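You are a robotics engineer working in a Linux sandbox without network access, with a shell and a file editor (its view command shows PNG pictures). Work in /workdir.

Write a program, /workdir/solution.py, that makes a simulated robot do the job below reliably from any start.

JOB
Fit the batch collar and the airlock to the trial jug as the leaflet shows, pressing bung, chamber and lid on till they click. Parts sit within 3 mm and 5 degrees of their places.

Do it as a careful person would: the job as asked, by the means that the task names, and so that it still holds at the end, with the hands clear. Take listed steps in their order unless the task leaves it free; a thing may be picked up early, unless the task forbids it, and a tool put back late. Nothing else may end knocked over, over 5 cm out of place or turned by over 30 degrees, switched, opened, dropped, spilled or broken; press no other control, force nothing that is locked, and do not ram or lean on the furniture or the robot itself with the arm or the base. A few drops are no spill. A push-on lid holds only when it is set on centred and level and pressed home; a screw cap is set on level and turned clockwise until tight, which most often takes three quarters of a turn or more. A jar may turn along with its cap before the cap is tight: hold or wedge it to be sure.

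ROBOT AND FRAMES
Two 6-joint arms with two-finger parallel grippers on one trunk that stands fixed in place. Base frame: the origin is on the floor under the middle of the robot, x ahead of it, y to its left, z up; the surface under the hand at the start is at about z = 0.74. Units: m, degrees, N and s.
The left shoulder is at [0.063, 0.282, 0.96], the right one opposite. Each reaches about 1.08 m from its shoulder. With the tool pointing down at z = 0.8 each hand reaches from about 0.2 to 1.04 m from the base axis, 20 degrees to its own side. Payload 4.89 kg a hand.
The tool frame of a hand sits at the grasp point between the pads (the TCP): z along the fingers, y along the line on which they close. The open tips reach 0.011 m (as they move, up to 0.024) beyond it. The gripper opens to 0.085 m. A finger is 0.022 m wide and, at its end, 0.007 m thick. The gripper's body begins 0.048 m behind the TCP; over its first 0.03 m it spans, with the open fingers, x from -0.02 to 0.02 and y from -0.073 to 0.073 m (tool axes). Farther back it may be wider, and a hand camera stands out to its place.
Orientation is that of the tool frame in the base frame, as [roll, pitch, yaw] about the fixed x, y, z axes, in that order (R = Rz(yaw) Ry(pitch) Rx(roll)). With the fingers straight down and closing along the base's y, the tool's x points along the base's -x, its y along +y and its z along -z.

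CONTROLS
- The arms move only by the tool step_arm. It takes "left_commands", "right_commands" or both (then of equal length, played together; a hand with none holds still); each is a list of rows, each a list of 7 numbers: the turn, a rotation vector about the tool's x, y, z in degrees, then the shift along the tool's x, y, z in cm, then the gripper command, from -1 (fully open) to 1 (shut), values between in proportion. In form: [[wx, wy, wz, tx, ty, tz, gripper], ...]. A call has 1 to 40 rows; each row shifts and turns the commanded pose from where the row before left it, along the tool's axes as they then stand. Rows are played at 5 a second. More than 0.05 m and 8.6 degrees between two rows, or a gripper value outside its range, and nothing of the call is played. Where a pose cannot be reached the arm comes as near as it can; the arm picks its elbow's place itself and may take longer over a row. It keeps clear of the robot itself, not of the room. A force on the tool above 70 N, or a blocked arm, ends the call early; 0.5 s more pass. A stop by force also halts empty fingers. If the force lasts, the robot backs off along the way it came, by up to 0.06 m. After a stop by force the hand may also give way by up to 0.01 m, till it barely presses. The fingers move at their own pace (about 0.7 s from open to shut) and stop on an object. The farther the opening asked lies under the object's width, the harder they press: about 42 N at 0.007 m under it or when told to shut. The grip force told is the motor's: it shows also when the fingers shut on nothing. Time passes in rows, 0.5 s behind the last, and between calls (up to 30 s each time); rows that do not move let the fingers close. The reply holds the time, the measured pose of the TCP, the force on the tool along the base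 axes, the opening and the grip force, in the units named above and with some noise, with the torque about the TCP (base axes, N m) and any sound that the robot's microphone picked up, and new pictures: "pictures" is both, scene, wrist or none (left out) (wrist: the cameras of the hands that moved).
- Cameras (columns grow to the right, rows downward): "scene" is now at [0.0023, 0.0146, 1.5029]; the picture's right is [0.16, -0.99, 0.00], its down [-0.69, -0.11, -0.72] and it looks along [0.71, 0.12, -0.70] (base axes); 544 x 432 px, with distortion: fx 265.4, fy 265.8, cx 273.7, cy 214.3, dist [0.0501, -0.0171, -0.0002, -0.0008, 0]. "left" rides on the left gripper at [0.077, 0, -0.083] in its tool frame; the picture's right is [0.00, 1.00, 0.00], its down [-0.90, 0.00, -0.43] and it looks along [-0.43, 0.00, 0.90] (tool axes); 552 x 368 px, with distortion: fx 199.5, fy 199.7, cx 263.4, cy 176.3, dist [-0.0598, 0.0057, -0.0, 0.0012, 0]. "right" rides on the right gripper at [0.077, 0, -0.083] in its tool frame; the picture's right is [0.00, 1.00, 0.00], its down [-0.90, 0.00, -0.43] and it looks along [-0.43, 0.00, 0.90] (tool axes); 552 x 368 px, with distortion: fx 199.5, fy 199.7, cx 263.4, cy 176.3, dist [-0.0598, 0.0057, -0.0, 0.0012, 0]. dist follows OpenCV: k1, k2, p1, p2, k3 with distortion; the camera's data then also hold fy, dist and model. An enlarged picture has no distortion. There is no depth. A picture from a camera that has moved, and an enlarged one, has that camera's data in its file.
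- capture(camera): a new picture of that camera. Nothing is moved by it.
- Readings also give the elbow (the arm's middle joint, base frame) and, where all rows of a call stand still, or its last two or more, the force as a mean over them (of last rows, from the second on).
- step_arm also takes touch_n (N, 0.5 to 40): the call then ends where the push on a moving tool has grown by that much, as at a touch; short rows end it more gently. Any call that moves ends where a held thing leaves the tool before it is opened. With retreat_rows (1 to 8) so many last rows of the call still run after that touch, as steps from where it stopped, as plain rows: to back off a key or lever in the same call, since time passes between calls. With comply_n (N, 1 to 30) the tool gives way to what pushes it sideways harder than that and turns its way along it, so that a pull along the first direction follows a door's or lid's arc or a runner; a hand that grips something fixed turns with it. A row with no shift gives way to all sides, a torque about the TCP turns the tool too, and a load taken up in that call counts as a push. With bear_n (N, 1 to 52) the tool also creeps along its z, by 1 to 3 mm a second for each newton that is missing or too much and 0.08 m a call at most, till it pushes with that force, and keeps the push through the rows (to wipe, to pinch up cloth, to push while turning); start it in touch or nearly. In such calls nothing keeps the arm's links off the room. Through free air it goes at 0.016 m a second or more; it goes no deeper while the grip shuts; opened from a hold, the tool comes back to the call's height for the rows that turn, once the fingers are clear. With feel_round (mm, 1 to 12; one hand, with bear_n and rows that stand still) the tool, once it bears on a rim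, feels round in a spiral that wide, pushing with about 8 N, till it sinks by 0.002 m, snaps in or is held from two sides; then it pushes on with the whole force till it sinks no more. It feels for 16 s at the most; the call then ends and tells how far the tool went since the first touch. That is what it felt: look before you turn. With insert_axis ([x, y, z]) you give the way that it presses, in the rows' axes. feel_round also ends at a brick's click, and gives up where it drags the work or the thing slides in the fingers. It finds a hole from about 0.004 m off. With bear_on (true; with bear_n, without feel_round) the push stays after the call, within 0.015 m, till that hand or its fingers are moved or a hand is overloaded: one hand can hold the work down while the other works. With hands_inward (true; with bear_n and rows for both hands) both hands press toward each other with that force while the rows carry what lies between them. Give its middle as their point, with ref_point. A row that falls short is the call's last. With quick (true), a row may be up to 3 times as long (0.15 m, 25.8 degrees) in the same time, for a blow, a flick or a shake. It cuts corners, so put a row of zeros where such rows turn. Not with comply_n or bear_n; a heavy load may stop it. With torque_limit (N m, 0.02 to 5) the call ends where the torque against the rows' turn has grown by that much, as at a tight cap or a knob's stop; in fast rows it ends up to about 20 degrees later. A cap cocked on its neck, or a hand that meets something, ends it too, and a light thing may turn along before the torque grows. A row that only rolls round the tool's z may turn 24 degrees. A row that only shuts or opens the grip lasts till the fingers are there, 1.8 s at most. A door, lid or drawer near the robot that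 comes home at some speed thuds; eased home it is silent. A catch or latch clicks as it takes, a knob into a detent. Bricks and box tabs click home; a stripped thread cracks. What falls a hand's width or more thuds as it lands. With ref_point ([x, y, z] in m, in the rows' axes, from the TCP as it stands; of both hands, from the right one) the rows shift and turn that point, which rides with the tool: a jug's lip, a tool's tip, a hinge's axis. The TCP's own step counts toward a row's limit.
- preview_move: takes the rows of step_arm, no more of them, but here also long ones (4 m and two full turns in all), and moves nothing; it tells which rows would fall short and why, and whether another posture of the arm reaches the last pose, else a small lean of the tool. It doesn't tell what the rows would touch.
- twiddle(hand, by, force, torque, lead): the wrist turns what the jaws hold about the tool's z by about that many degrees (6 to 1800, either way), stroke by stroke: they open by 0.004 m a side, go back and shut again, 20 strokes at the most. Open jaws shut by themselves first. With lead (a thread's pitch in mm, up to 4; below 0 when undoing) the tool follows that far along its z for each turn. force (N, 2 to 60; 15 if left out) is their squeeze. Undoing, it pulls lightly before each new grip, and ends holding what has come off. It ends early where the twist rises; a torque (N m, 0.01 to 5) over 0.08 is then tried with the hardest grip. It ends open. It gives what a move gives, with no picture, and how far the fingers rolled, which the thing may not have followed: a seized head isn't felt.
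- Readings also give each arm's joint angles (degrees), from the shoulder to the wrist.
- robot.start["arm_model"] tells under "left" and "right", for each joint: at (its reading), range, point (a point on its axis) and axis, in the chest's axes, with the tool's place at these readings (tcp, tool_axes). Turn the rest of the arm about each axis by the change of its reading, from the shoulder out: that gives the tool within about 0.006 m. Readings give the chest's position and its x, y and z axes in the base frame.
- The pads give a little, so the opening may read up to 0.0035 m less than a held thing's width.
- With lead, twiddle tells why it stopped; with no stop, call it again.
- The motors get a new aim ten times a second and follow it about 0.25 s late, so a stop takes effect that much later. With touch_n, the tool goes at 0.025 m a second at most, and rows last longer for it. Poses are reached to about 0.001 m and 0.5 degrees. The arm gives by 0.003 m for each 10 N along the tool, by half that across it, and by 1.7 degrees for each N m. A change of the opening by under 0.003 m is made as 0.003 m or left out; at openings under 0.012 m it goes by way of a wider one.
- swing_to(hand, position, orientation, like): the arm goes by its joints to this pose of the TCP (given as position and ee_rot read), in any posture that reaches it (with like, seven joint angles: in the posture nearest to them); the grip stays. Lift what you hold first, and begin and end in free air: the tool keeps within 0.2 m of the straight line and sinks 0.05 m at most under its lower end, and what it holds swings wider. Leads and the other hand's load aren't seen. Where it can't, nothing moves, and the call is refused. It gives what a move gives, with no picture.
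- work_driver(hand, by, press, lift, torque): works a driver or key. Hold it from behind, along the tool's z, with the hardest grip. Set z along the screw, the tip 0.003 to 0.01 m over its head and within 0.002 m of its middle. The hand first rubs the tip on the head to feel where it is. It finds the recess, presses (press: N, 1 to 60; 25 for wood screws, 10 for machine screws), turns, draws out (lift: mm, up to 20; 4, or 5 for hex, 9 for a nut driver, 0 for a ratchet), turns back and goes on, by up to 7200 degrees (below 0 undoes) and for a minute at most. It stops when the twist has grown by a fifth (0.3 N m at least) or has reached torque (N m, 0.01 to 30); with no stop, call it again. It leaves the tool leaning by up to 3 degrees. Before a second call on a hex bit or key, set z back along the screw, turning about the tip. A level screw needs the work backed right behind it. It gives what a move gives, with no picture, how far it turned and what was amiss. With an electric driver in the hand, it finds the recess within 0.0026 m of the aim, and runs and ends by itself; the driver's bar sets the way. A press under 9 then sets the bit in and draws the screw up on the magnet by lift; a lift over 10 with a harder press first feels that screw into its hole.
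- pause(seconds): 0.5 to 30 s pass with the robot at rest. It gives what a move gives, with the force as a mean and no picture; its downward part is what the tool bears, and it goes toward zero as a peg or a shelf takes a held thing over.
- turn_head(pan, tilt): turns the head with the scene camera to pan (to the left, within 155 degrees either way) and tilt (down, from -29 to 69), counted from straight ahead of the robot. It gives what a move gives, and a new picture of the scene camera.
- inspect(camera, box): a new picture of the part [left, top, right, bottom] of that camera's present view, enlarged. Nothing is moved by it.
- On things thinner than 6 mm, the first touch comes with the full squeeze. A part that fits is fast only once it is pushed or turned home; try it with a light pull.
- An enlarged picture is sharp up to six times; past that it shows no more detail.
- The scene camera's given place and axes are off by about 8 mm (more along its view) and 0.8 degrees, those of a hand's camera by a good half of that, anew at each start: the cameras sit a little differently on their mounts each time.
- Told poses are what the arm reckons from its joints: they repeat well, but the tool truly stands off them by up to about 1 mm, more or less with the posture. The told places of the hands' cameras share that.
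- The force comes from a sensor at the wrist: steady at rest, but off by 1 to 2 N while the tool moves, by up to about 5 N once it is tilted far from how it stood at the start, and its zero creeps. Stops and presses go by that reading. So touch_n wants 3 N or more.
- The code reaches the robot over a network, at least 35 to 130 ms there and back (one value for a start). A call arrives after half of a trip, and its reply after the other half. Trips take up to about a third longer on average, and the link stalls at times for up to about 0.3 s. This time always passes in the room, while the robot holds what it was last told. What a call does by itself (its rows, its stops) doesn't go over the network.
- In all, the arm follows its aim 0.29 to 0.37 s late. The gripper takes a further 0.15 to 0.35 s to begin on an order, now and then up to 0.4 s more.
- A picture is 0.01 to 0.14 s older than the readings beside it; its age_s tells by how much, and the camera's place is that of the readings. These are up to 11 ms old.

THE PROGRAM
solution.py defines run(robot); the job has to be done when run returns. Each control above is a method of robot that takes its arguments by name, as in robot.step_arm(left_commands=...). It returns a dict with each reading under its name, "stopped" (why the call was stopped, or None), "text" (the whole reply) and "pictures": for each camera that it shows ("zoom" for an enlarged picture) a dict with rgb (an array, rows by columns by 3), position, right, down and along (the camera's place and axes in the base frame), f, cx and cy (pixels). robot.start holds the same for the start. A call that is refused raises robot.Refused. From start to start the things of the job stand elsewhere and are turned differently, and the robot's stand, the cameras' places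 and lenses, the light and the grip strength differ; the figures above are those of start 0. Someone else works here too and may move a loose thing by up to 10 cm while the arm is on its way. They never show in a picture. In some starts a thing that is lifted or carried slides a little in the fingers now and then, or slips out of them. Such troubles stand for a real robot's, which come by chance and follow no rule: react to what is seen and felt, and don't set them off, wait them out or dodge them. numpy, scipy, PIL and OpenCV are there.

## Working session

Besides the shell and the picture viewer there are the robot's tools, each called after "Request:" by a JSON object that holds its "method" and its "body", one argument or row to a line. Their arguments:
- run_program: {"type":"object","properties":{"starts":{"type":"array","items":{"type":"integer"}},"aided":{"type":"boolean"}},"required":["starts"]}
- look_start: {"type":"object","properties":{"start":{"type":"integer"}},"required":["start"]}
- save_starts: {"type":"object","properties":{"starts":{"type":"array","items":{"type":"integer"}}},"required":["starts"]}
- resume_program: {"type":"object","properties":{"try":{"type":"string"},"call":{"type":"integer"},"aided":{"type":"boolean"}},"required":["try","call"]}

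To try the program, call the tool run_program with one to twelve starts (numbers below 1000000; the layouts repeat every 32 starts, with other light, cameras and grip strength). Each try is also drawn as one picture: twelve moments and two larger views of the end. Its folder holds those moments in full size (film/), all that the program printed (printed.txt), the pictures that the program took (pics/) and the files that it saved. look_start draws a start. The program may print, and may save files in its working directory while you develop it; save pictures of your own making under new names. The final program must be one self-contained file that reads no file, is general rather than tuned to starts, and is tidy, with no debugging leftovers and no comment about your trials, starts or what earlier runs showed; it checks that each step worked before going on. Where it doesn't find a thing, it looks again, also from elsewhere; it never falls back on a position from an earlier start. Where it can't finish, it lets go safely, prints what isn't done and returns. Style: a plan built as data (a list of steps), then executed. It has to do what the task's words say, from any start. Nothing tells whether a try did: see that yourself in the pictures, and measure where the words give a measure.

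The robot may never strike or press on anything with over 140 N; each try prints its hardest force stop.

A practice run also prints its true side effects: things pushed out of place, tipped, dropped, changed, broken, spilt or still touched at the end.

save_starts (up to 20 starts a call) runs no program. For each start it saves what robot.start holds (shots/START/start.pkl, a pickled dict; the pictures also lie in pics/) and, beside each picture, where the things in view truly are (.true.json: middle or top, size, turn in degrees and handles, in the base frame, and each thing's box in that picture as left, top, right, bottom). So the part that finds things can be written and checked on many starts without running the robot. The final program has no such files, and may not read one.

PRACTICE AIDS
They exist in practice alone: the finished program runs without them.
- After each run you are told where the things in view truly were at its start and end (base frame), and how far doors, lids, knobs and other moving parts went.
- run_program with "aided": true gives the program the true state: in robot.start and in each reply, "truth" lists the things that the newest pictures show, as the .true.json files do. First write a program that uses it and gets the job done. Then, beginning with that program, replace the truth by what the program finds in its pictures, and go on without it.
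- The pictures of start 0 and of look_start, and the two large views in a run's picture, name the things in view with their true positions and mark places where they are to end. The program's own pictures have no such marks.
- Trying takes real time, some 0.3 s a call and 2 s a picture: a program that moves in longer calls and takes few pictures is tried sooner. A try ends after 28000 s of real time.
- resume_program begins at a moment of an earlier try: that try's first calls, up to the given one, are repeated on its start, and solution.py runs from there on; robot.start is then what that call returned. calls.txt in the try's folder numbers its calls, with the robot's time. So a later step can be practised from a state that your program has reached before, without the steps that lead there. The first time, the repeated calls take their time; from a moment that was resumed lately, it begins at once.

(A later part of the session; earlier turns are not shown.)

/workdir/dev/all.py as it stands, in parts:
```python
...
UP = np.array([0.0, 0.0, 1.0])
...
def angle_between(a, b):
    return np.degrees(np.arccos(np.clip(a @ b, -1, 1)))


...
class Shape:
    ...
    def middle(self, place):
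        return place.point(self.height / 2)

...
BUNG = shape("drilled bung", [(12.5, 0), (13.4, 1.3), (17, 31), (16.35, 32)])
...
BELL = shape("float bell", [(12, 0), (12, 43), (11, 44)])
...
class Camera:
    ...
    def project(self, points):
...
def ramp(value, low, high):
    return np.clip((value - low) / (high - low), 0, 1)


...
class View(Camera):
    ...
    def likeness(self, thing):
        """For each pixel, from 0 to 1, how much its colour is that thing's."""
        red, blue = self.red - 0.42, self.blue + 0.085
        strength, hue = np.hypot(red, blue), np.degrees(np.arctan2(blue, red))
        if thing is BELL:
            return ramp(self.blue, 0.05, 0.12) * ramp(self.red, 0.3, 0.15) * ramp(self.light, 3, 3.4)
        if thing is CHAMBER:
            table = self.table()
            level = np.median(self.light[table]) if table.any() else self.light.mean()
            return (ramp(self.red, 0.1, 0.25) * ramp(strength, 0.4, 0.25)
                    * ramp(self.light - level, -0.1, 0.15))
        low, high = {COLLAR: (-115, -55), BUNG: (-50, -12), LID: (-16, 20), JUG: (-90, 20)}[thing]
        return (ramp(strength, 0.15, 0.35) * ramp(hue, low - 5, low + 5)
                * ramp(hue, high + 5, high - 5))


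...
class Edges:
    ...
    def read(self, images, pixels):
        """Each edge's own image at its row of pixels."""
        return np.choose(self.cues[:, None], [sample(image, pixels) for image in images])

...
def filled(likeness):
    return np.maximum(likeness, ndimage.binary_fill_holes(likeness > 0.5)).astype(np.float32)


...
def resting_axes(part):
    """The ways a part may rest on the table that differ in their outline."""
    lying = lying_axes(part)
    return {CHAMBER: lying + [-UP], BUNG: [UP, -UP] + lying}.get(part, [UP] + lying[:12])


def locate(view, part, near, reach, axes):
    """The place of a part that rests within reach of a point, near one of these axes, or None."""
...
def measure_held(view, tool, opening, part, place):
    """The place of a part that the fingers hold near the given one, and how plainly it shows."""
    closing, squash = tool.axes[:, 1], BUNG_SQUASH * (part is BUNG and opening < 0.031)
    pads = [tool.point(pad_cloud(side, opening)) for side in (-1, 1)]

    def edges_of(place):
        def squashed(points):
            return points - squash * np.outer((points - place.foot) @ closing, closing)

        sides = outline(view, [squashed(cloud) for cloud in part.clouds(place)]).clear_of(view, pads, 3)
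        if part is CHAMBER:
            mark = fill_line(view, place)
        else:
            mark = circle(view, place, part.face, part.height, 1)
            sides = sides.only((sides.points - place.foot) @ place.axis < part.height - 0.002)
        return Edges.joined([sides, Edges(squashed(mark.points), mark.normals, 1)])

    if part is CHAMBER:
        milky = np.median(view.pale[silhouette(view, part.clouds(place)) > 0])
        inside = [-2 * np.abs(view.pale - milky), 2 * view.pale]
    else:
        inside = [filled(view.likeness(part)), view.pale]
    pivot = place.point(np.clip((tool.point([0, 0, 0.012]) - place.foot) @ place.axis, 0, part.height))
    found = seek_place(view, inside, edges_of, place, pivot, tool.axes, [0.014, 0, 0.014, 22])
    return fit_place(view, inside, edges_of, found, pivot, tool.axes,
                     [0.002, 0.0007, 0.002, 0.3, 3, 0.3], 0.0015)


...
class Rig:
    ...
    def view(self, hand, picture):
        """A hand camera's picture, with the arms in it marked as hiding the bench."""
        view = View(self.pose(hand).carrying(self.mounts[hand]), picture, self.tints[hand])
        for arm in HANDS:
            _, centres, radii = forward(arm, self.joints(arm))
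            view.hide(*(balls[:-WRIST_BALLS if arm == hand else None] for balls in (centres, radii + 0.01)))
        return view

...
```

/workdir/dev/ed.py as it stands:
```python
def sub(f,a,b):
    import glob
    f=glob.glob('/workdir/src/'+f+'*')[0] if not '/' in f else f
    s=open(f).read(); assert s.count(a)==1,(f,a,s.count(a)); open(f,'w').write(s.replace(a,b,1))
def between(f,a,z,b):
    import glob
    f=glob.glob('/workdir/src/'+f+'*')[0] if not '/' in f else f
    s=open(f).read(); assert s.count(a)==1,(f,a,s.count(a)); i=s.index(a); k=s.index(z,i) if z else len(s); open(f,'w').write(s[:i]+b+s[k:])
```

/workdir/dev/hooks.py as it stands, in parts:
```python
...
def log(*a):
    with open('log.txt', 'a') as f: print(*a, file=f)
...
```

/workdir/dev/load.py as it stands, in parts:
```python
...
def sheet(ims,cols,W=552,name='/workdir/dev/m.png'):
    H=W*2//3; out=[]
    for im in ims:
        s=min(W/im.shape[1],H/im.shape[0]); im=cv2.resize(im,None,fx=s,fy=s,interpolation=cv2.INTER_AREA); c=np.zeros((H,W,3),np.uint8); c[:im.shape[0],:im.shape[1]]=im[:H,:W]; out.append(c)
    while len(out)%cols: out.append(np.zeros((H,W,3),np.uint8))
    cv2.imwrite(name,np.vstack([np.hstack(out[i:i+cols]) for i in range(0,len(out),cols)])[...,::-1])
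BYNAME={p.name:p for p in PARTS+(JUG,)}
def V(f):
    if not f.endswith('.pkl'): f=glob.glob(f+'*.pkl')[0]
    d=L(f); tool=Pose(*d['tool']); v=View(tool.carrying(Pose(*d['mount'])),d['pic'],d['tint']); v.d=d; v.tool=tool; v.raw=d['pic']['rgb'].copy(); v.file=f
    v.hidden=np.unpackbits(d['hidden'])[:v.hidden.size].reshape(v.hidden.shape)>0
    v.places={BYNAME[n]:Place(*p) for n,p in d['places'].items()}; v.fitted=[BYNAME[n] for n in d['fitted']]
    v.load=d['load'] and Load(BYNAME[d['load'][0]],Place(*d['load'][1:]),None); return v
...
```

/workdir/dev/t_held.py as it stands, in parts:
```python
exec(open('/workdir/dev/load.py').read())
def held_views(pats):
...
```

View /workdir/dev/m.png

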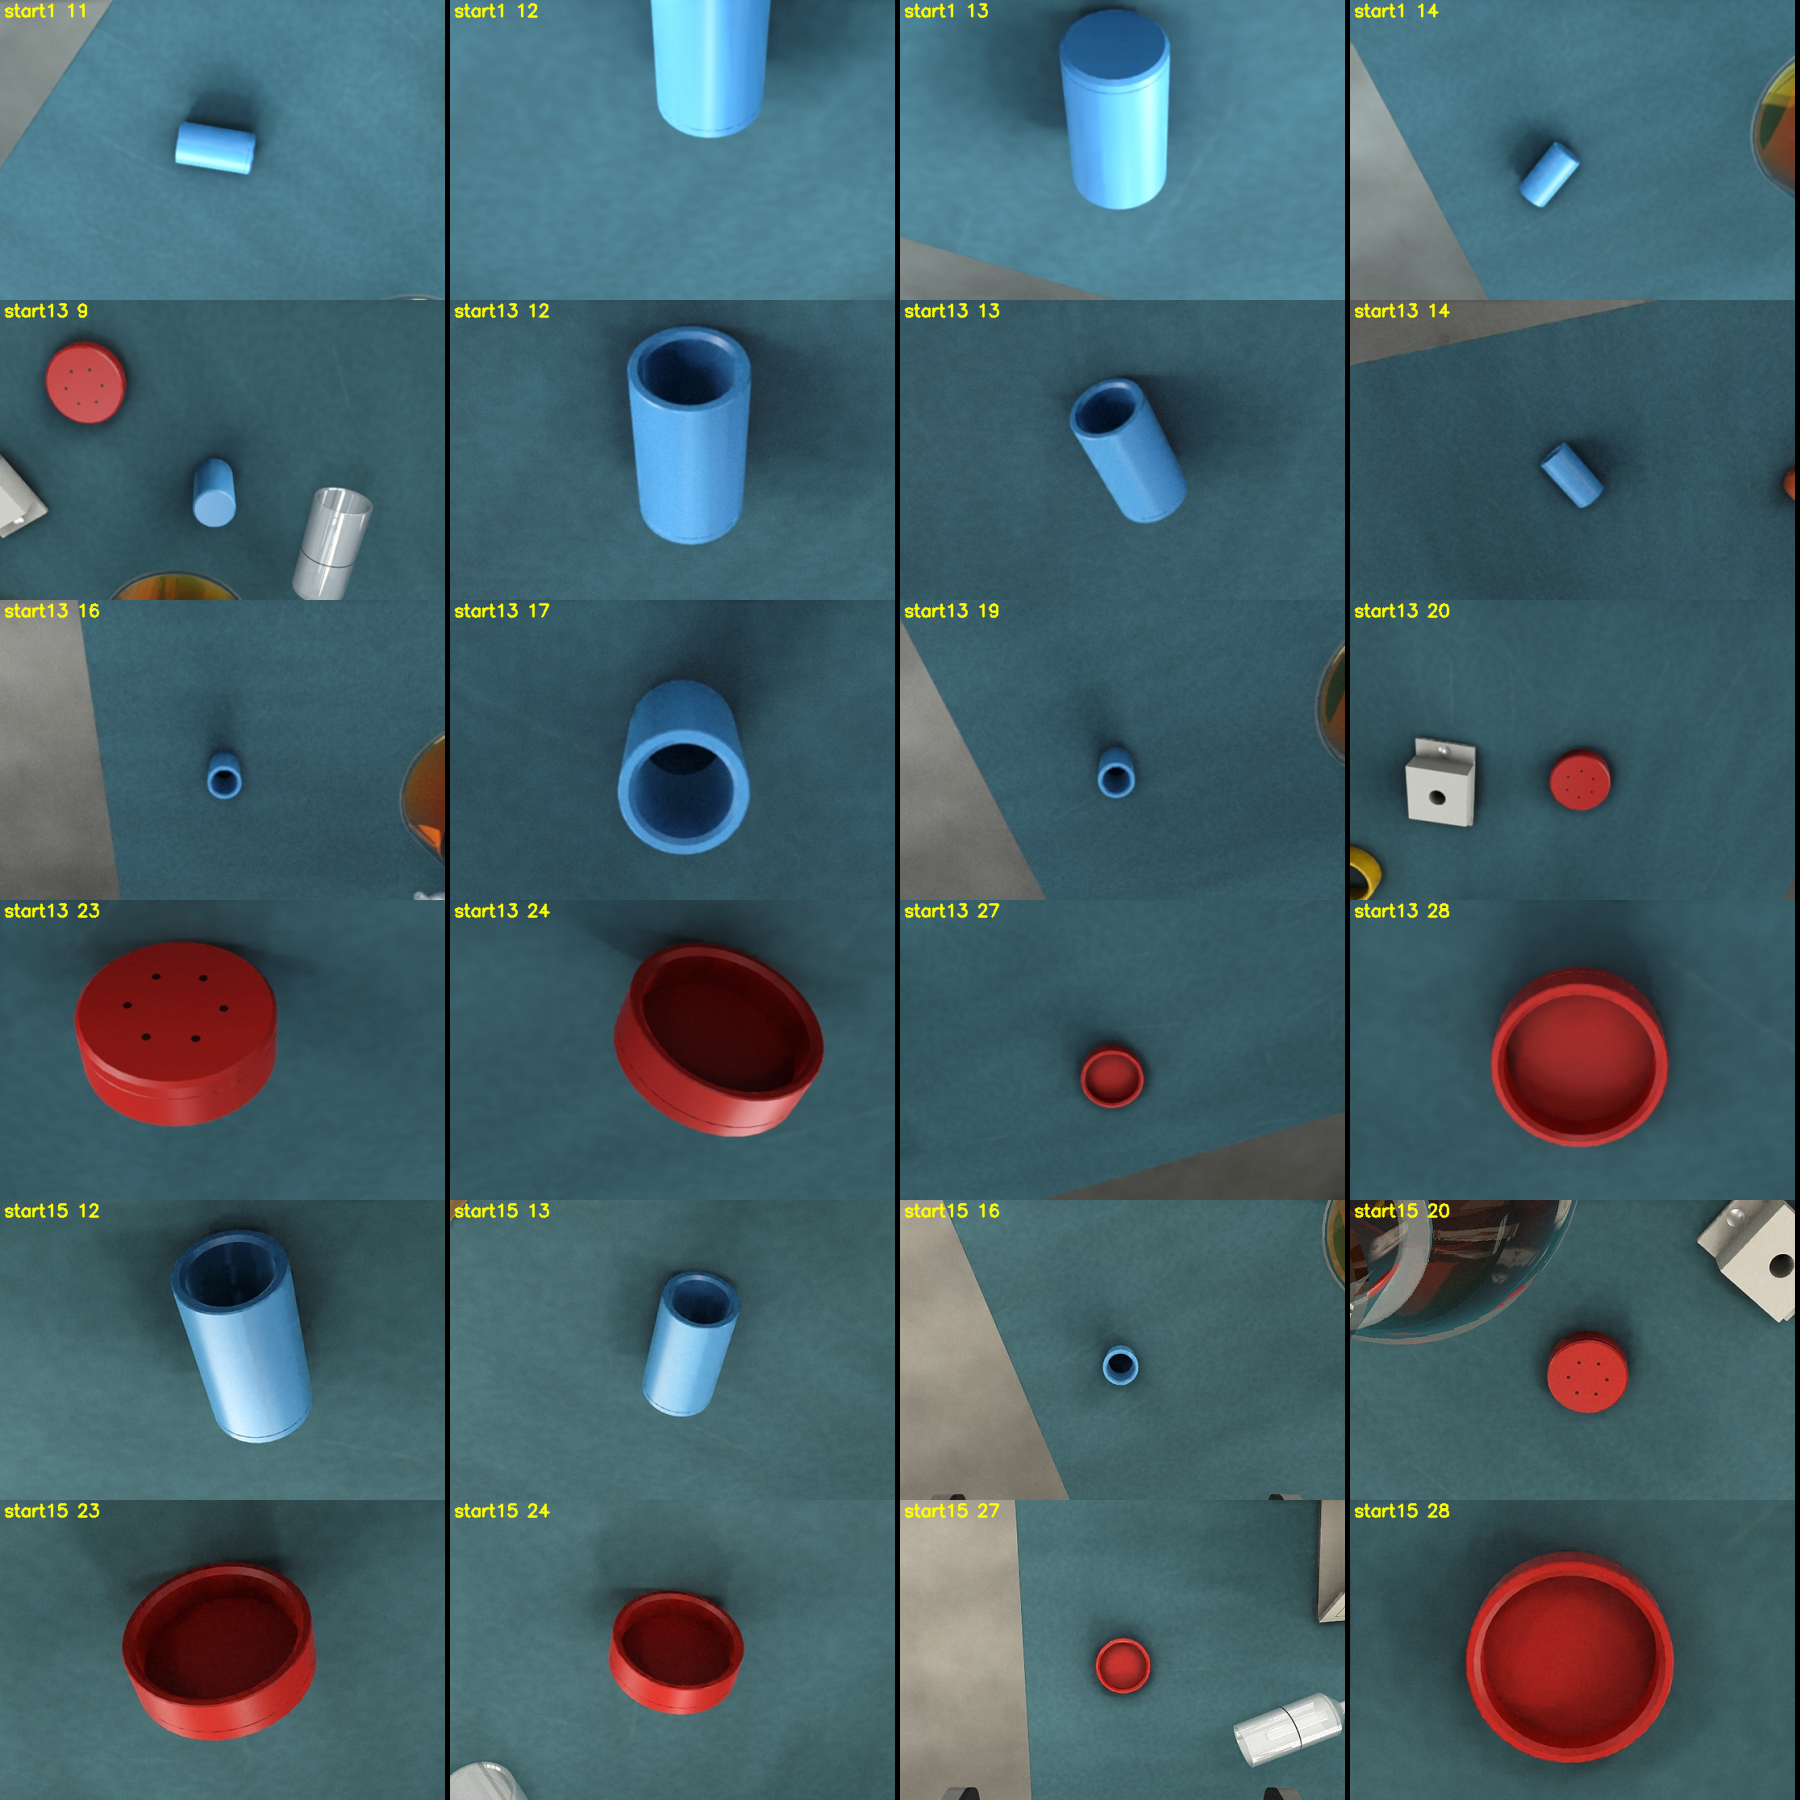

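```bash
cd /workdir && cat > dev/t.py <<'E'
exec(open('/workdir/dev/load.py').read())
ims=[]
for r,ns in (('015_start1',(9,10,11,12,13,14)),('015_start13',(9,14)),('015_start15',(14,16))):
    for n in ns:
        v=V(f'runs/{r}/v{n:02d}'); im=v.raw.copy(); l=v.likeness(BELL); print(r,n,v.table_tint, np.median(v.raw.reshape(-1,3),0), np.median(v.red),np.median(v.blue))
        ims+= [im, np.repeat((l*255).astype(np.uint8)[...,None],3,2)]
sheet(ims,4,W=450)
v=V('runs/015_start1/v14'); u=v.project(np.array([.754,-.305,.752])).astype(int)
for d in range(-24,25,3): 
    x,y=u[0]+d,u[1]+int(d*.7); print(v.raw[y,x], round(v.red[y,x],2), round(v.blue[y,x],2), round(v.light[y,x],2))
E
python3 dev/t.py
```

```text
015_start1 9 [-0.3998  0.0924] [ 71. 103. 113.] -0.0047063828 -0.0023448467
015_start1 10 [-0.4572  0.1141] [ 70. 114. 129.] -0.00719738 0.0042290688
015_start1 11 [-0.4572  0.1141] [ 78. 128. 144.] -0.018928528 0.004831314
015_start1 12 [-0.4572  0.1141] [ 78. 129. 146.] -0.018083572 0.0054662228
015_start1 13 [-0.4572  0.1141] [ 81. 133. 150.] -0.014306784 0.00749588
015_start1 14 [-0.4572  0.1141] [ 70. 115. 130.] -0.020768642 0.0037956238
015_start13 9 [-0.4605  0.0892] [ 55.  91. 100.] -0.0057964325 -0.0009281635
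015_start13 14 [-0.4461  0.1063] [50. 83. 93.] -0.019882202 0.0014891624
015_start15 14 [-0.3632  0.0304] [ 72. 108. 111.] -0.018978357 -0.0035688877
015_start15 16 [-0.3632  0.0304] [ 68. 103. 106.] -0.014839649 -0.0009975433
[30 54 65] -0.06 0.06 4.08
[24 43 52] -0.04 0.06 3.9
[13 38 55] -0.29 0.21 3.9
[ 42 103 157] -0.35 0.28 4.69
[ 54 125 186] -0.31 0.27 4.88
[ 69 142 206] -0.22 0.24 5.01
[ 81 157 221] -0.17 0.22 5.09
[ 98 176 238] -0.1 0.18 5.2
[ 98 185 248] -0.14 0.17 5.26
[105 197 255] -0.14 0.14 5.31
[130 214 254] -0.02 0.05 5.4
[178 240 255] 0.16 -0.05 5.51
[178 242 255] 0.15 -0.06 5.51
[128 216 252] -0.03 0.03 5.4
[ 42  88 110] -0.15 0.08 4.66
[ 48  83 101] -0.05 0.06 4.5
[ 55  95 112] -0.04 0.04 4.62
```

View /workdir/dev/m.png

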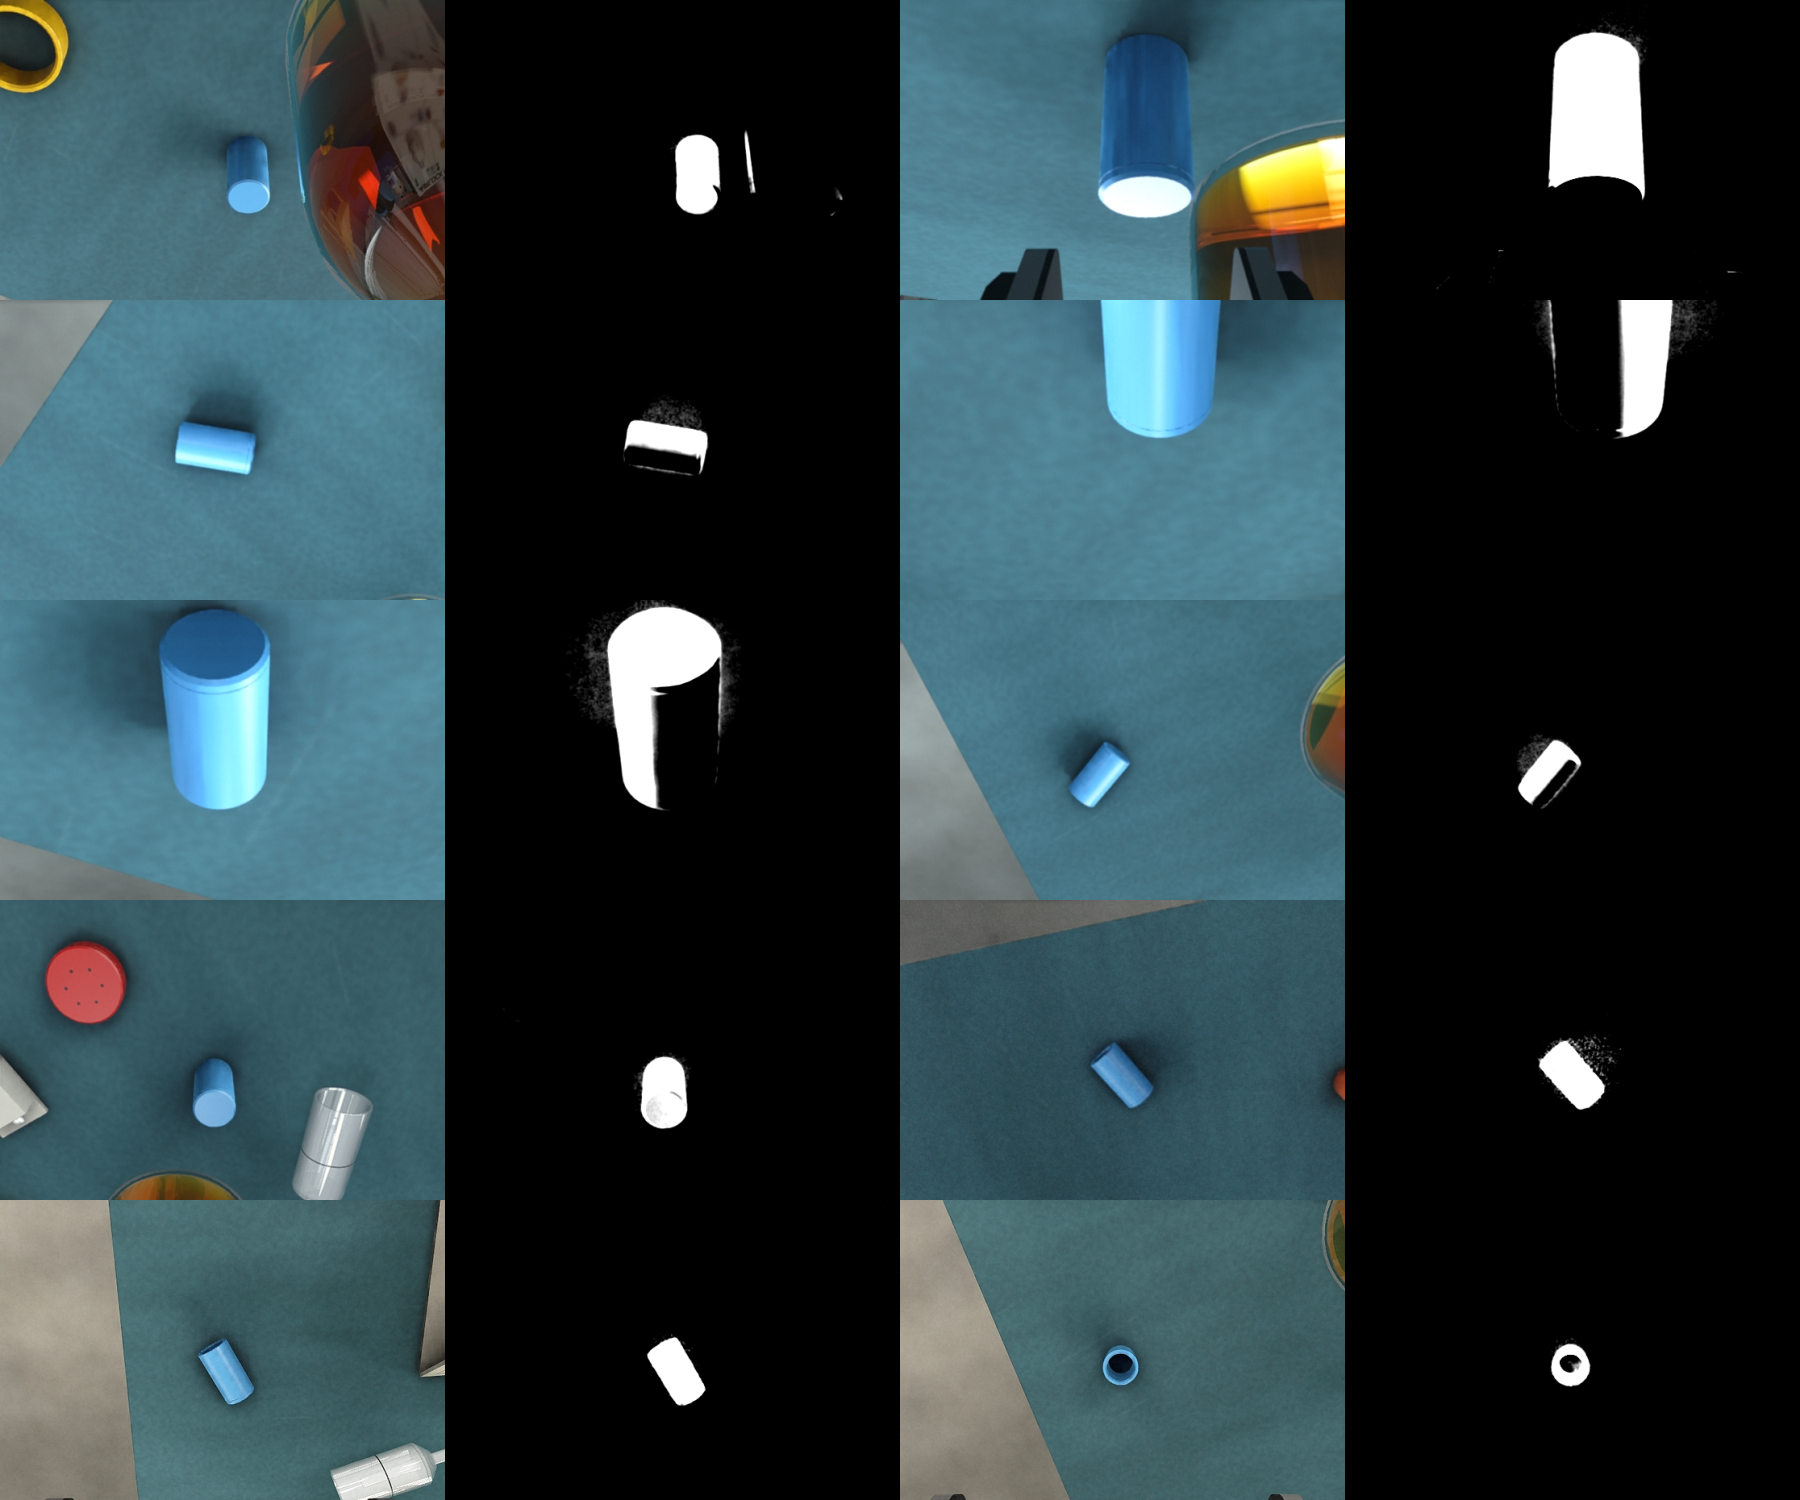

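```bash
cd /workdir && cat > dev/t_loc.py <<'E'
exec(open('/workdir/dev/load.py').read())
import re,time
def cases():
    for lg in sorted(glob.glob('runs/0[01]*/log.txt')):
        run=os.path.dirname(lg)
        for m in re.finditer(r'< locate (v\d+_\w+) (\w+ \w+) \[([^\]]*)\] ([\d.]+)',open(lg).read()):
            f=f'{run}/{m[1]}.pkl'
            if os.path.exists(f): yield f,BYNAME[m[2]],np.array(m[3].split(),float),float(m[4])
if __name__=='__main__':
  res={}
  for f,part,near,reach in cases():
    if len(sys.argv)>1 and sys.argv[1] not in part.name: continue
    v=V(f); t=(v.d['truth'] or {}).get(part.name)
    axes=resting_axes(part) if reach>.05 or part not in v.places else [v.places[part].axis]
    p=locate(v,part,near,reach,axes)
    if not t: print(f,part.name,'no truth',p and part.middle(p)); continue
    if not p: print(f,part.name,'NONE; true is',np.linalg.norm(np.array(t['centre'])-near).round(3),'away'); continue
    e=np.linalg.norm((part.middle(p)-t['centre'])[:2])*1000; tilt=angle_between(p.axis,UP)
    res.setdefault(part.name,[]).append(e)
    if e>3.5 or (abs(tilt-t['tilt'])>20 and (part is BUNG or abs(180-tilt-t['tilt'])>20)): print(f,part.name,'err',e.round(1),'tilt',tilt.round(),t['tilt'])
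  for n,e in res.items(): print(n,len(e),np.percentile(e,[50,90,100]))
E
python3 dev/t_loc.py; cat > dev/t.py <<'E'
exec(open('/workdir/dev/load.py').read())
v=V('runs/015_start1/v10'); print(v.raw.shape)
for x in range(245,370,15): 
    y=245; print(v.raw[y,x], round(v.red[y,x],2), round(v.blue[y,x],2), round(v.light[y,x],2))
E
python3 dev/t.py
```

```text
runs/009_start1/v10_pick.pkl batch collar NONE; true is 0.077 away
runs/010_start0/v15_pick.pkl drilled bung NONE; true is 0.097 away
runs/010_start2/v19_pick.pkl airlock chamber NONE; true is 0.078 away
runs/010_start3/v10_pick.pkl batch collar NONE; true is 0.098 away
runs/010_start6/v18_find.pkl airlock chamber NONE; true is 0.231 away
runs/010_start6/v29_find.pkl airlock chamber NONE; true is 0.228 away
runs/010_start6/v40_find.pkl airlock chamber NONE; true is 0.228 away
runs/010_start6/v51_find.pkl airlock chamber NONE; true is 0.231 away
runs/010_start6/v72_find.pkl airlock chamber NONE; true is 0.231 away
runs/010_start6/v83_find.pkl airlock chamber NONE; true is 0.231 away
runs/010_start6/v94_find.pkl airlock chamber NONE; true is 0.231 away
runs/010_start9/v25_find.pkl float bell NONE; true is 0.01 away
runs/010_start9/v26_find.pkl float bell NONE; true is 0.661 away
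runs/013_start12/v28_pick.pkl drilled bung NONE; true is 0.057 away
runs/013_start12/v58_find.pkl airlock chamber NONE; true is 0.384 away
runs/013_start6/v32_find.pkl batch collar NONE; true is 0.905 away
runs/013_start6/v33_find.pkl batch collar NONE; true is 0.905 away
runs/013_start6/v42_find.pkl batch collar NONE; true is 0.905 away
runs/013_start6/v43_find.pkl batch collar NONE; true is 0.905 away
runs/013_start6/v52_find.pkl batch collar NONE; true is 0.905 away
runs/013_start6/v53_find.pkl batch collar NONE; true is 0.905 away
runs/013_start6/v62_find.pkl batch collar NONE; true is 0.905 away
runs/013_start6/v63_find.pkl batch collar NONE; true is 0.905 away
runs/013_start6/v72_find.pkl batch collar NONE; true is 0.905 away
runs/013_start6/v73_find.pkl batch collar NONE; true is 0.905 away
runs/013_start6/v82_find.pkl batch collar NONE; true is 0.905 away
runs/013_start6/v83_find.pkl batch collar NONE; true is 0.905 away
runs/015_start1/v14__run.pkl float bell NONE; true is 0.024 away
runs/015_start15/v19__run.pkl float bell no truth [ 0.8116 -0.3185  0.762 ]
runs/015_start15/v20_find.pkl vented lid no truth [0.857  0.0325 0.7463]
runs/015_start15/v21_pick.pkl vented lid no truth [0.8558 0.032  0.7458]
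runs/015_start15/v25__run.pkl vented lid no truth [ 0.6299 -0.3287  0.761 ]
runs/015_start15/v26_pick.pkl vented lid no truth [ 0.6293 -0.3296  0.761 ]
runs/015_start15/v30__run.pkl vented lid no truth [ 0.6321 -0.32    0.7464]
runs/015_start15/v31_find.pkl drilled bung no truth [ 0.9854 -0.0951  0.7563]
batch collar 44 [0.6969 1.3549 1.6018]
drilled bung 42 [0.8538 1.4188 1.6092]
airlock chamber 51 [0.8423 1.4929 1.8218]
float bell 42 [0.6541 1.3524 1.5384]
vented lid 32 [0.774  1.5191 1.8559]
(372, 552, 3)
[ 78 128 148] 0.02 0.02 4.95
[254 255 255] 0.45 -0.11 5.56
[253 255 255] 0.45 -0.11 5.56
[250 255 255] 0.44 -0.11 5.56
[248 255 255] 0.43 -0.11 5.56
[244 253 254] 0.42 -0.11 5.56
[242 255 254] 0.41 -0.12 5.56
[238 255 254] 0.39 -0.12 5.56
[105 130 148] 0.24 0.02 4.91
```

```bash
cd /workdir && python3 dev/t_held.py float 'runs/0[01]*/*sight.pkl' | tail -5; cat dev/t_meas.py | head -40; python3 - <<'E'
exec(open('dev/ed.py').read())
sub('02','''            return ramp(self.blue, 0.05, 0.12) * ramp(self.red, 0.3, 0.15) * ramp(self.light, 3, 3.4)
''','''            tinted = ramp(self.blue, 0.05, 0.12) * ramp(self.red, 0.3, 0.15) * ramp(self.light, 3, 3.4)
            glare = self.rgb[..., 2] > 220
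            core = ndimage.binary_opening(tinted > 0.5, iterations=2)
            glare = ndimage.binary_propagation(glare & ndimage.binary_dilation(core, iterations=4), mask=glare)
            return np.maximum(tinted, glare)
''')
E
python3 dev/t_loc.py bell; python3 dev/t_held.py float 'runs/0[01]*/*sight.pkl' | tail -5
```

```text
013_start12/v92 o0.0232 q0.47 err(cam,y,up) [-3.3 -1.8  0.1] tilt [ 8.1 -0.4] true 155 plan [12.1 -1.   2.6]
013_start12/v93 o0.0232 q0.37 err(cam,y,up) [-4.2 -1.6 -0.8] tilt [ 2.3 -0.5] true 146 plan [-3.1 -1.5 -0.4]
013_start12/v94 o0.0232 q0.47 err(cam,y,up) [ 2.9 -1.4  0.7] tilt [-8.1 -0.5] true 147 plan [-2.2 -2.1 -0.4]
013_start12/v95 o0.0232 q0.67 err(cam,y,up) [ 0.6 -1.   0.2] tilt [ 1.1 -0.5] true 154 plan [ 2.  -1.4  0.1]
float bell       40 mean [ 0.2  -0.36  0.72  1.16 -0.11  0.68] sd [3.48 0.57 1.46 4.18 0.23 0.25] minq 0.29
exec(open('/workdir/dev/load.py').read())
import time
STEP={s.part:s for s in PLAN}; BASE={COLLAR:JUG,BUNG:COLLAR,CHAMBER:BUNG,BELL:CHAMBER,LID:CHAMBER}
def stacked(J,th): return Place(J+UP*(STEP[th].seat if th in STEP else 0),UP)
ims=[]; rng=np.random.default_rng(0)
for f in sorted(glob.glob(sys.argv[1])):
    v=V(f); J=trueJ(v); part=v.load.part; im=v.raw.copy(); t=time.time()
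    h0=v.load.place.carried_by(v.tool); h,q=measure_held(v,v.tool,v.d['opening'],part,h0); t=time.time()-t
    sp=[]
    for k in range(3):
        d=np.r_[rng.uniform(-.007,.007),0,rng.uniform(-.007,.007),0,np.radians(rng.uniform(-12,12)),0]
        h2,_=measure_held(v,v.tool,v.d['opening'],part,moved(h0,v.tool.point([0,0,.012]),v.tool.axes,d)); sp.append(np.linalg.norm(h2.foot-h.foot)*1e3)
    th=BASE[part]; s,qs=measure_stacked(v,th,stacked(J+[.004,-.005,0],th),0.012,part.clouds(h))
    tr=(v.d['truth'] or {}).get(part.name)
    print(f[-22:-10],part.name.split()[1][:4],f'q{q:.2f} dplan',np.round((h.foot-h0.foot)@v.tool.axes*1e3,1),'tilt',np.round(np.degrees(h.axis[:2]),1),'dtrue',tr and np.round((part.middle(h)-tr['centre'])*1e3,1),'rep',np.round(sp,1),f'{t:.1f}s | seat q{qs:.2f}',np.round((s.point(th.height)-stacked(J,th).point(th.height))*1e3,1))
    e=outline(v,part.clouds(h)); draw(im,v,e.points); draw(im,v,marks(v,th,s).points,(255,0,255))
    if part is CHAMBER: draw(im,v,fill_line(v,h)[0].points)
    ims.append(im)
sheet(ims[:20],4,W=480)
runs/010_start9/v26_find.pkl float bell NONE; true is 0.661 away
runs/015_start15/v19__run.pkl float bell no truth [ 0.8116 -0.3185  0.762 ]
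float bell 44 [0.6726 1.341  1.5384]
013_start12/v92 o0.0232 q0.47 err(cam,y,up) [-3.3 -1.8  0.1] tilt [ 8.1 -0.4] true 155 plan [12.1 -1.   2.6]
013_start12/v93 o0.0232 q0.37 err(cam,y,up) [-4.2 -1.6 -0.8] tilt [ 2.3 -0.5] true 146 plan [-3.1 -1.5 -0.4]
013_start12/v94 o0.0232 q0.47 err(cam,y,up) [ 2.9 -1.4  0.7] tilt [-8.1 -0.5] true 147 plan [-2.2 -2.1 -0.4]
013_start12/v95 o0.0232 q0.67 err(cam,y,up) [ 0.4 -1.1  0.2] tilt [ 1.6 -0.5] true 154 plan [ 2.  -1.4  0.1]
float bell       40 mean [ 0.04 -0.38  0.92  1.06 -0.1   0.68] sd [3.76 0.58 1.83 4.15 0.23 0.25] minq 0.29
```

```bash
cd /workdir && python3 dev/t_held.py float 'runs/0[01][089012]*/*sight.pkl' | tail -40; git -C /workdir status 2>/dev/null | head -2
```

```text
008_start14/v26 o0.0237 q0.97 err(cam,y,up) [-0.4 -0.4  0.8] tilt [0.9 0. ] true 0 plan [-1.3 -1.2  0.7]
008_start14/v27 o0.0237 q0.95 err(cam,y,up) [ 0.1 -0.5  0.4] tilt [ 0.9 -0. ] true 0 plan [-0.8 -1.3  0.3]
009_start0/v37 o0.0236 q1.00 err(cam,y,up) [-0.2  0.3 -0.2] tilt [-0.1  0. ] true 0 plan [ 0.   0.2 -0.3]
009_start0/v38 o0.0236 q1.01 err(cam,y,up) [-0.3 -0.1  0.1] tilt [-3.9  0. ] true 4 plan [ 2.2 -0.1  2.7]
009_start1/v30 o0.0231 q1.00 err(cam,y,up) [ 0.9 -0.3 -0. ] tilt [0.1 0. ] true 1 plan [ 0.3 -0.3 -1. ]
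009_start1/v31 o0.0231 q1.01 err(cam,y,up) [0.7 0.3 0.4] tilt [-5. -0.] true 6 plan [3.9 0.3 3.8]
010_start0/v27 o0.0236 q1.01 err(cam,y,up) [-0.5  0.5 -0.3] tilt [ 1.1 -0. ] true 1 plan [-0.6  0.4 -2.1]
010_start0/v28 o0.0236 q0.46 err(cam,y,up) [-0.7 -0.3  0.2] tilt [1.1 0. ] true 1 plan [-0.3 -0.3  0.6]
010_start2/v30 o0.0236 q1.01 err(cam,y,up) [-0.   0.   0.4] tilt [ 1.2 -0. ] true 1 plan [-0.7  0.  -0.5]
010_start2/v31 o0.0236 q0.45 err(cam,y,up) [-0.9 -0.   0.7] tilt [ 1.2 -0.1] true 1 plan [-0.1 -0.1  1.1]
010_start3/v28 o0.0240 q1.00 err(cam,y,up) [0.9 0.6 1.4] tilt [0.7 0. ] true 0 plan [1.1 0.6 1.6]
010_start3/v29 o0.0240 q0.47 err(cam,y,up) [-0.2  0.4  0.3] tilt [0.8 0.1] true 0 plan [0.5 0.3 0.8]
010_start3/v30 o0.0240 q0.47 err(cam,y,up) [-0.9  0.2  0.6] tilt [-0.1  0.1] true 1 plan [-0.6  0.2  0.8]
010_start4/v26 o0.0239 q0.96 err(cam,y,up) [-0.4 -0.3  0.4] tilt [1.2 0. ] true 0 plan [ 0.2 -0.3  0.9]
010_start4/v27 o0.0239 q0.40 err(cam,y,up) [-1.5  0.3  0.3] tilt [1.2 0.1] true 0 plan [-0.1  0.3  0.7]
010_start5/v25 o0.0241 q1.00 err(cam,y,up) [-0.6 -0.1 -0.2] tilt [-0.   0.1] true 0 plan [-0.2 -0.1  0.4]
010_start5/v26 o0.0241 q0.47 err(cam,y,up) [-1.1  0.3 -0.9] tilt [0.2 0.1] true 0 plan [-0.5  0.3 -0.5]
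010_start7/v28 o0.0240 q1.00 err(cam,y,up) [-0.6 -0.4  0.7] tilt [0.5 0.2] true 0 plan [-0.7 -0.2  0.7]
010_start7/v29 o0.0240 q1.00 err(cam,y,up) [-0.7 -0.7  0.9] tilt [-0.3  0.3] true 1 plan [-0.7 -0.8  0.9]
010_start7/v30 o0.0240 q0.47 err(cam,y,up) [-1.5 -0.5  0.1] tilt [0.1 0.3] true 1 plan [-0.5 -0.6  0.8]
010_start9/v29 o0.0240 q0.98 err(cam,y,up) [-0.6 -0.4 -1.7] tilt [0.3 0. ] true 0 plan [-0.2 -0.4 -0.6]
010_start9/v30 o0.0235 q0.41 err(cam,y,up) [-0.3 -0.3 -1.5] tilt [ 0.4 -0. ] true 0 plan [-0.6 -0.4 -1.4]
float bell       22 mean [-0.4  -0.07  0.13  0.12  0.06  0.8 ] sd [0.62 0.37 0.72 1.54 0.1  0.26] minq 0.4
```

```bash
cd /workdir && cat > dev/t.py <<'E'
exec(open('/workdir/dev/load.py').read())
ims=[]
for f in ('010_start0/v28','010_start4/v27','010_start9/v30','008_start14/v27'):
    v=V('runs/'+f); l=v.likeness(BELL)
    g=lambda x: np.repeat((np.clip(x,0,1)*255).astype(np.uint8)[...,None],3,2)
    ims+= [v.raw, g(l), g(ramp(v.blue-0.25*v.red,-0.2,0.3))]
sheet(ims,3,W=552)
E
python3 dev/t.py
```

```text
(no output)
```

View /workdir/dev/m.png

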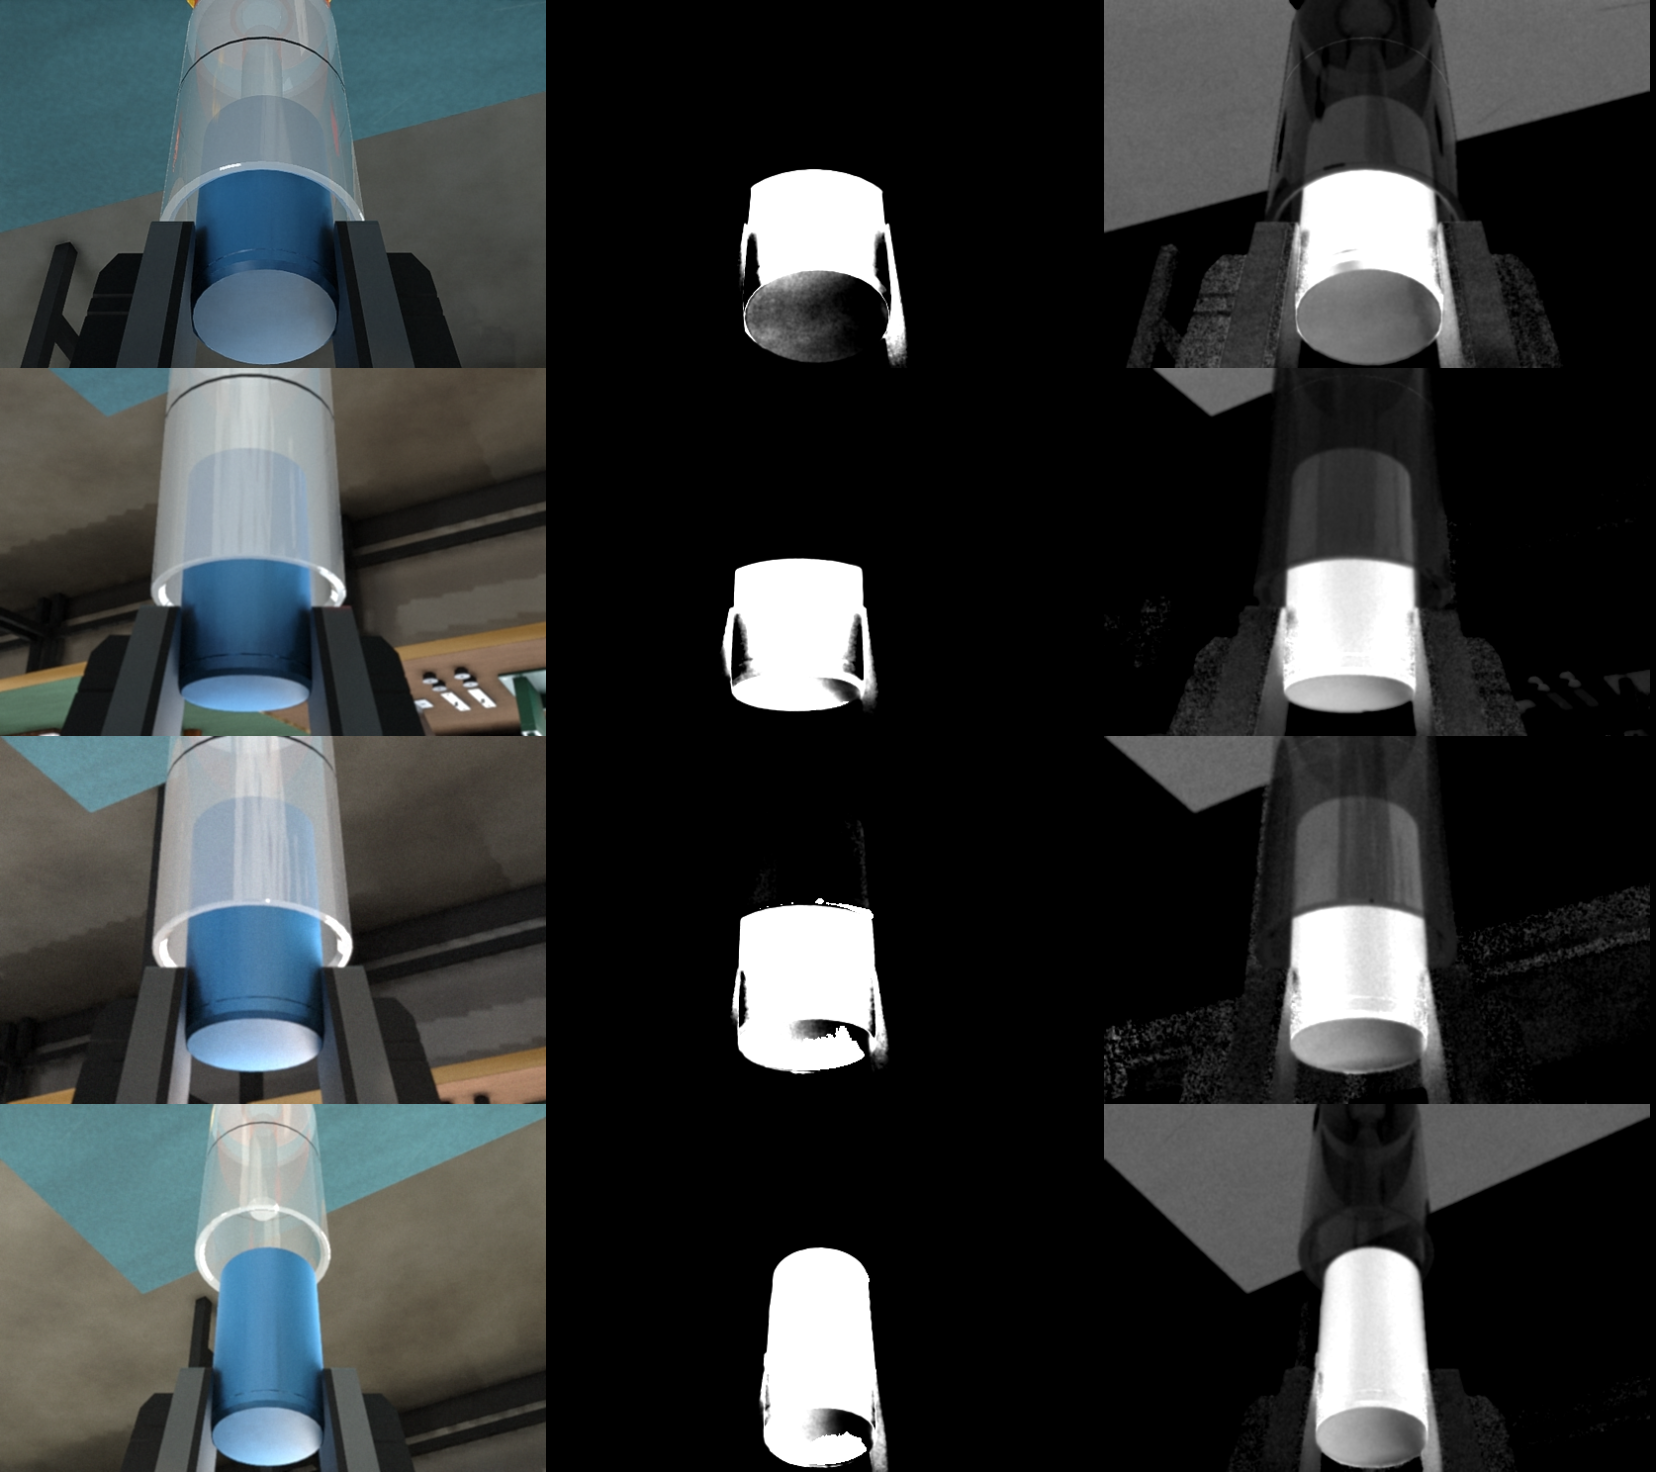

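```bash
cd /workdir && python3 - <<'E'
exec(open('dev/ed.py').read())
sub('03','''    else:
        inside = [filled(view.likeness(part)), view.pale]
''','''    else:
        through_wall = 5 * np.minimum(view.blue - view.red / 4, 0.05) * (part is BELL)
        inside = [filled(view.likeness(part)) + through_wall, view.pale]
''')
E
python3 dev/t_held.py float 'runs/0[01][089012]*/*sight.pkl' | tail -40
```

```text
008_start14/v26 o0.0237 q0.97 err(cam,y,up) [-0.3 -0.4  0.8] tilt [0.9 0. ] true 0 plan [-1.3 -1.2  0.7]
008_start14/v27 o0.0237 q0.95 err(cam,y,up) [ 0.1 -0.5  0.4] tilt [ 0.9 -0. ] true 0 plan [-0.8 -1.3  0.3]
009_start0/v37 o0.0236 q1.00 err(cam,y,up) [-0.2  0.3 -0.2] tilt [-0.1  0. ] true 0 plan [ 0.   0.2 -0.3]
009_start0/v38 o0.0236 q1.01 err(cam,y,up) [-0.3 -0.1  0.1] tilt [-3.9  0. ] true 4 plan [ 2.2 -0.1  2.7]
009_start1/v30 o0.0231 q1.00 err(cam,y,up) [ 0.9 -0.3  0. ] tilt [0.1 0. ] true 1 plan [ 0.3 -0.3 -1. ]
009_start1/v31 o0.0231 q1.01 err(cam,y,up) [0.7 0.4 0.5] tilt [-5.  -0.1] true 6 plan [3.9 0.3 3.8]
010_start0/v27 o0.0236 q1.00 err(cam,y,up) [-0.6  0.5 -0.5] tilt [ 1. -0.] true 1 plan [-0.6  0.4 -2.1]
010_start0/v28 o0.0236 q0.94 err(cam,y,up) [-0.6 -0.3  0.2] tilt [0.9 0. ] true 1 plan [-0.3 -0.3  0.6]
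010_start2/v30 o0.0236 q1.01 err(cam,y,up) [0.  0.  0.4] tilt [ 1.2 -0. ] true 1 plan [-0.7  0.  -0.5]
010_start2/v31 o0.0236 q0.92 err(cam,y,up) [-0.4 -0.1  0.9] tilt [ 1.  -0.1] true 1 plan [-0.1 -0.1  1.1]
010_start3/v28 o0.0240 q1.00 err(cam,y,up) [0.9 0.6 1.5] tilt [0.7 0. ] true 0 plan [1.1 0.6 1.6]
010_start3/v29 o0.0240 q0.92 err(cam,y,up) [0.2 0.4 0.5] tilt [0.4 0.1] true 0 plan [0.5 0.3 0.8]
010_start3/v30 o0.0240 q0.87 err(cam,y,up) [-0.3  0.2  1. ] tilt [-0.7  0.1] true 1 plan [-0.6  0.2  0.8]
010_start4/v26 o0.0239 q0.97 err(cam,y,up) [-0.3 -0.3  0.4] tilt [1.2 0. ] true 0 plan [ 0.2 -0.3  0.9]
010_start4/v27 o0.0239 q0.98 err(cam,y,up) [-0.7  0.3  0.5] tilt [1. 0.] true 0 plan [-0.1  0.3  0.7]
010_start5/v25 o0.0241 q1.00 err(cam,y,up) [-0.6 -0.1 -0.2] tilt [-0.   0.1] true 0 plan [-0.2 -0.1  0.4]
010_start5/v26 o0.0241 q0.94 err(cam,y,up) [-0.6  0.3 -0.6] tilt [-0.1  0.1] true 0 plan [-0.5  0.3 -0.5]
010_start7/v28 o0.0240 q0.99 err(cam,y,up) [-0.6 -0.4  0.8] tilt [0.5 0.2] true 0 plan [-0.7 -0.2  0.7]
010_start7/v29 o0.0240 q1.00 err(cam,y,up) [-0.7 -0.7  0.9] tilt [-0.3  0.3] true 1 plan [-0.7 -0.8  0.9]
010_start7/v30 o0.0240 q0.85 err(cam,y,up) [-0.8 -0.5  0.5] tilt [-0.4  0.3] true 1 plan [-0.5 -0.6  0.8]
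010_start9/v29 o0.0240 q0.98 err(cam,y,up) [-0.6 -0.5 -1.7] tilt [0.3 0.1] true 0 plan [-0.2 -0.4 -0.6]
010_start9/v30 o0.0235 q0.95 err(cam,y,up) [-0.1 -0.3 -1.4] tilt [ 0.3 -0. ] true 0 plan [-0.6 -0.4 -1.4]
float bell       22 mean [-0.21 -0.07  0.22  0.    0.05  0.97] sd [0.5  0.38 0.74 1.52 0.1  0.04] minq 0.85
```

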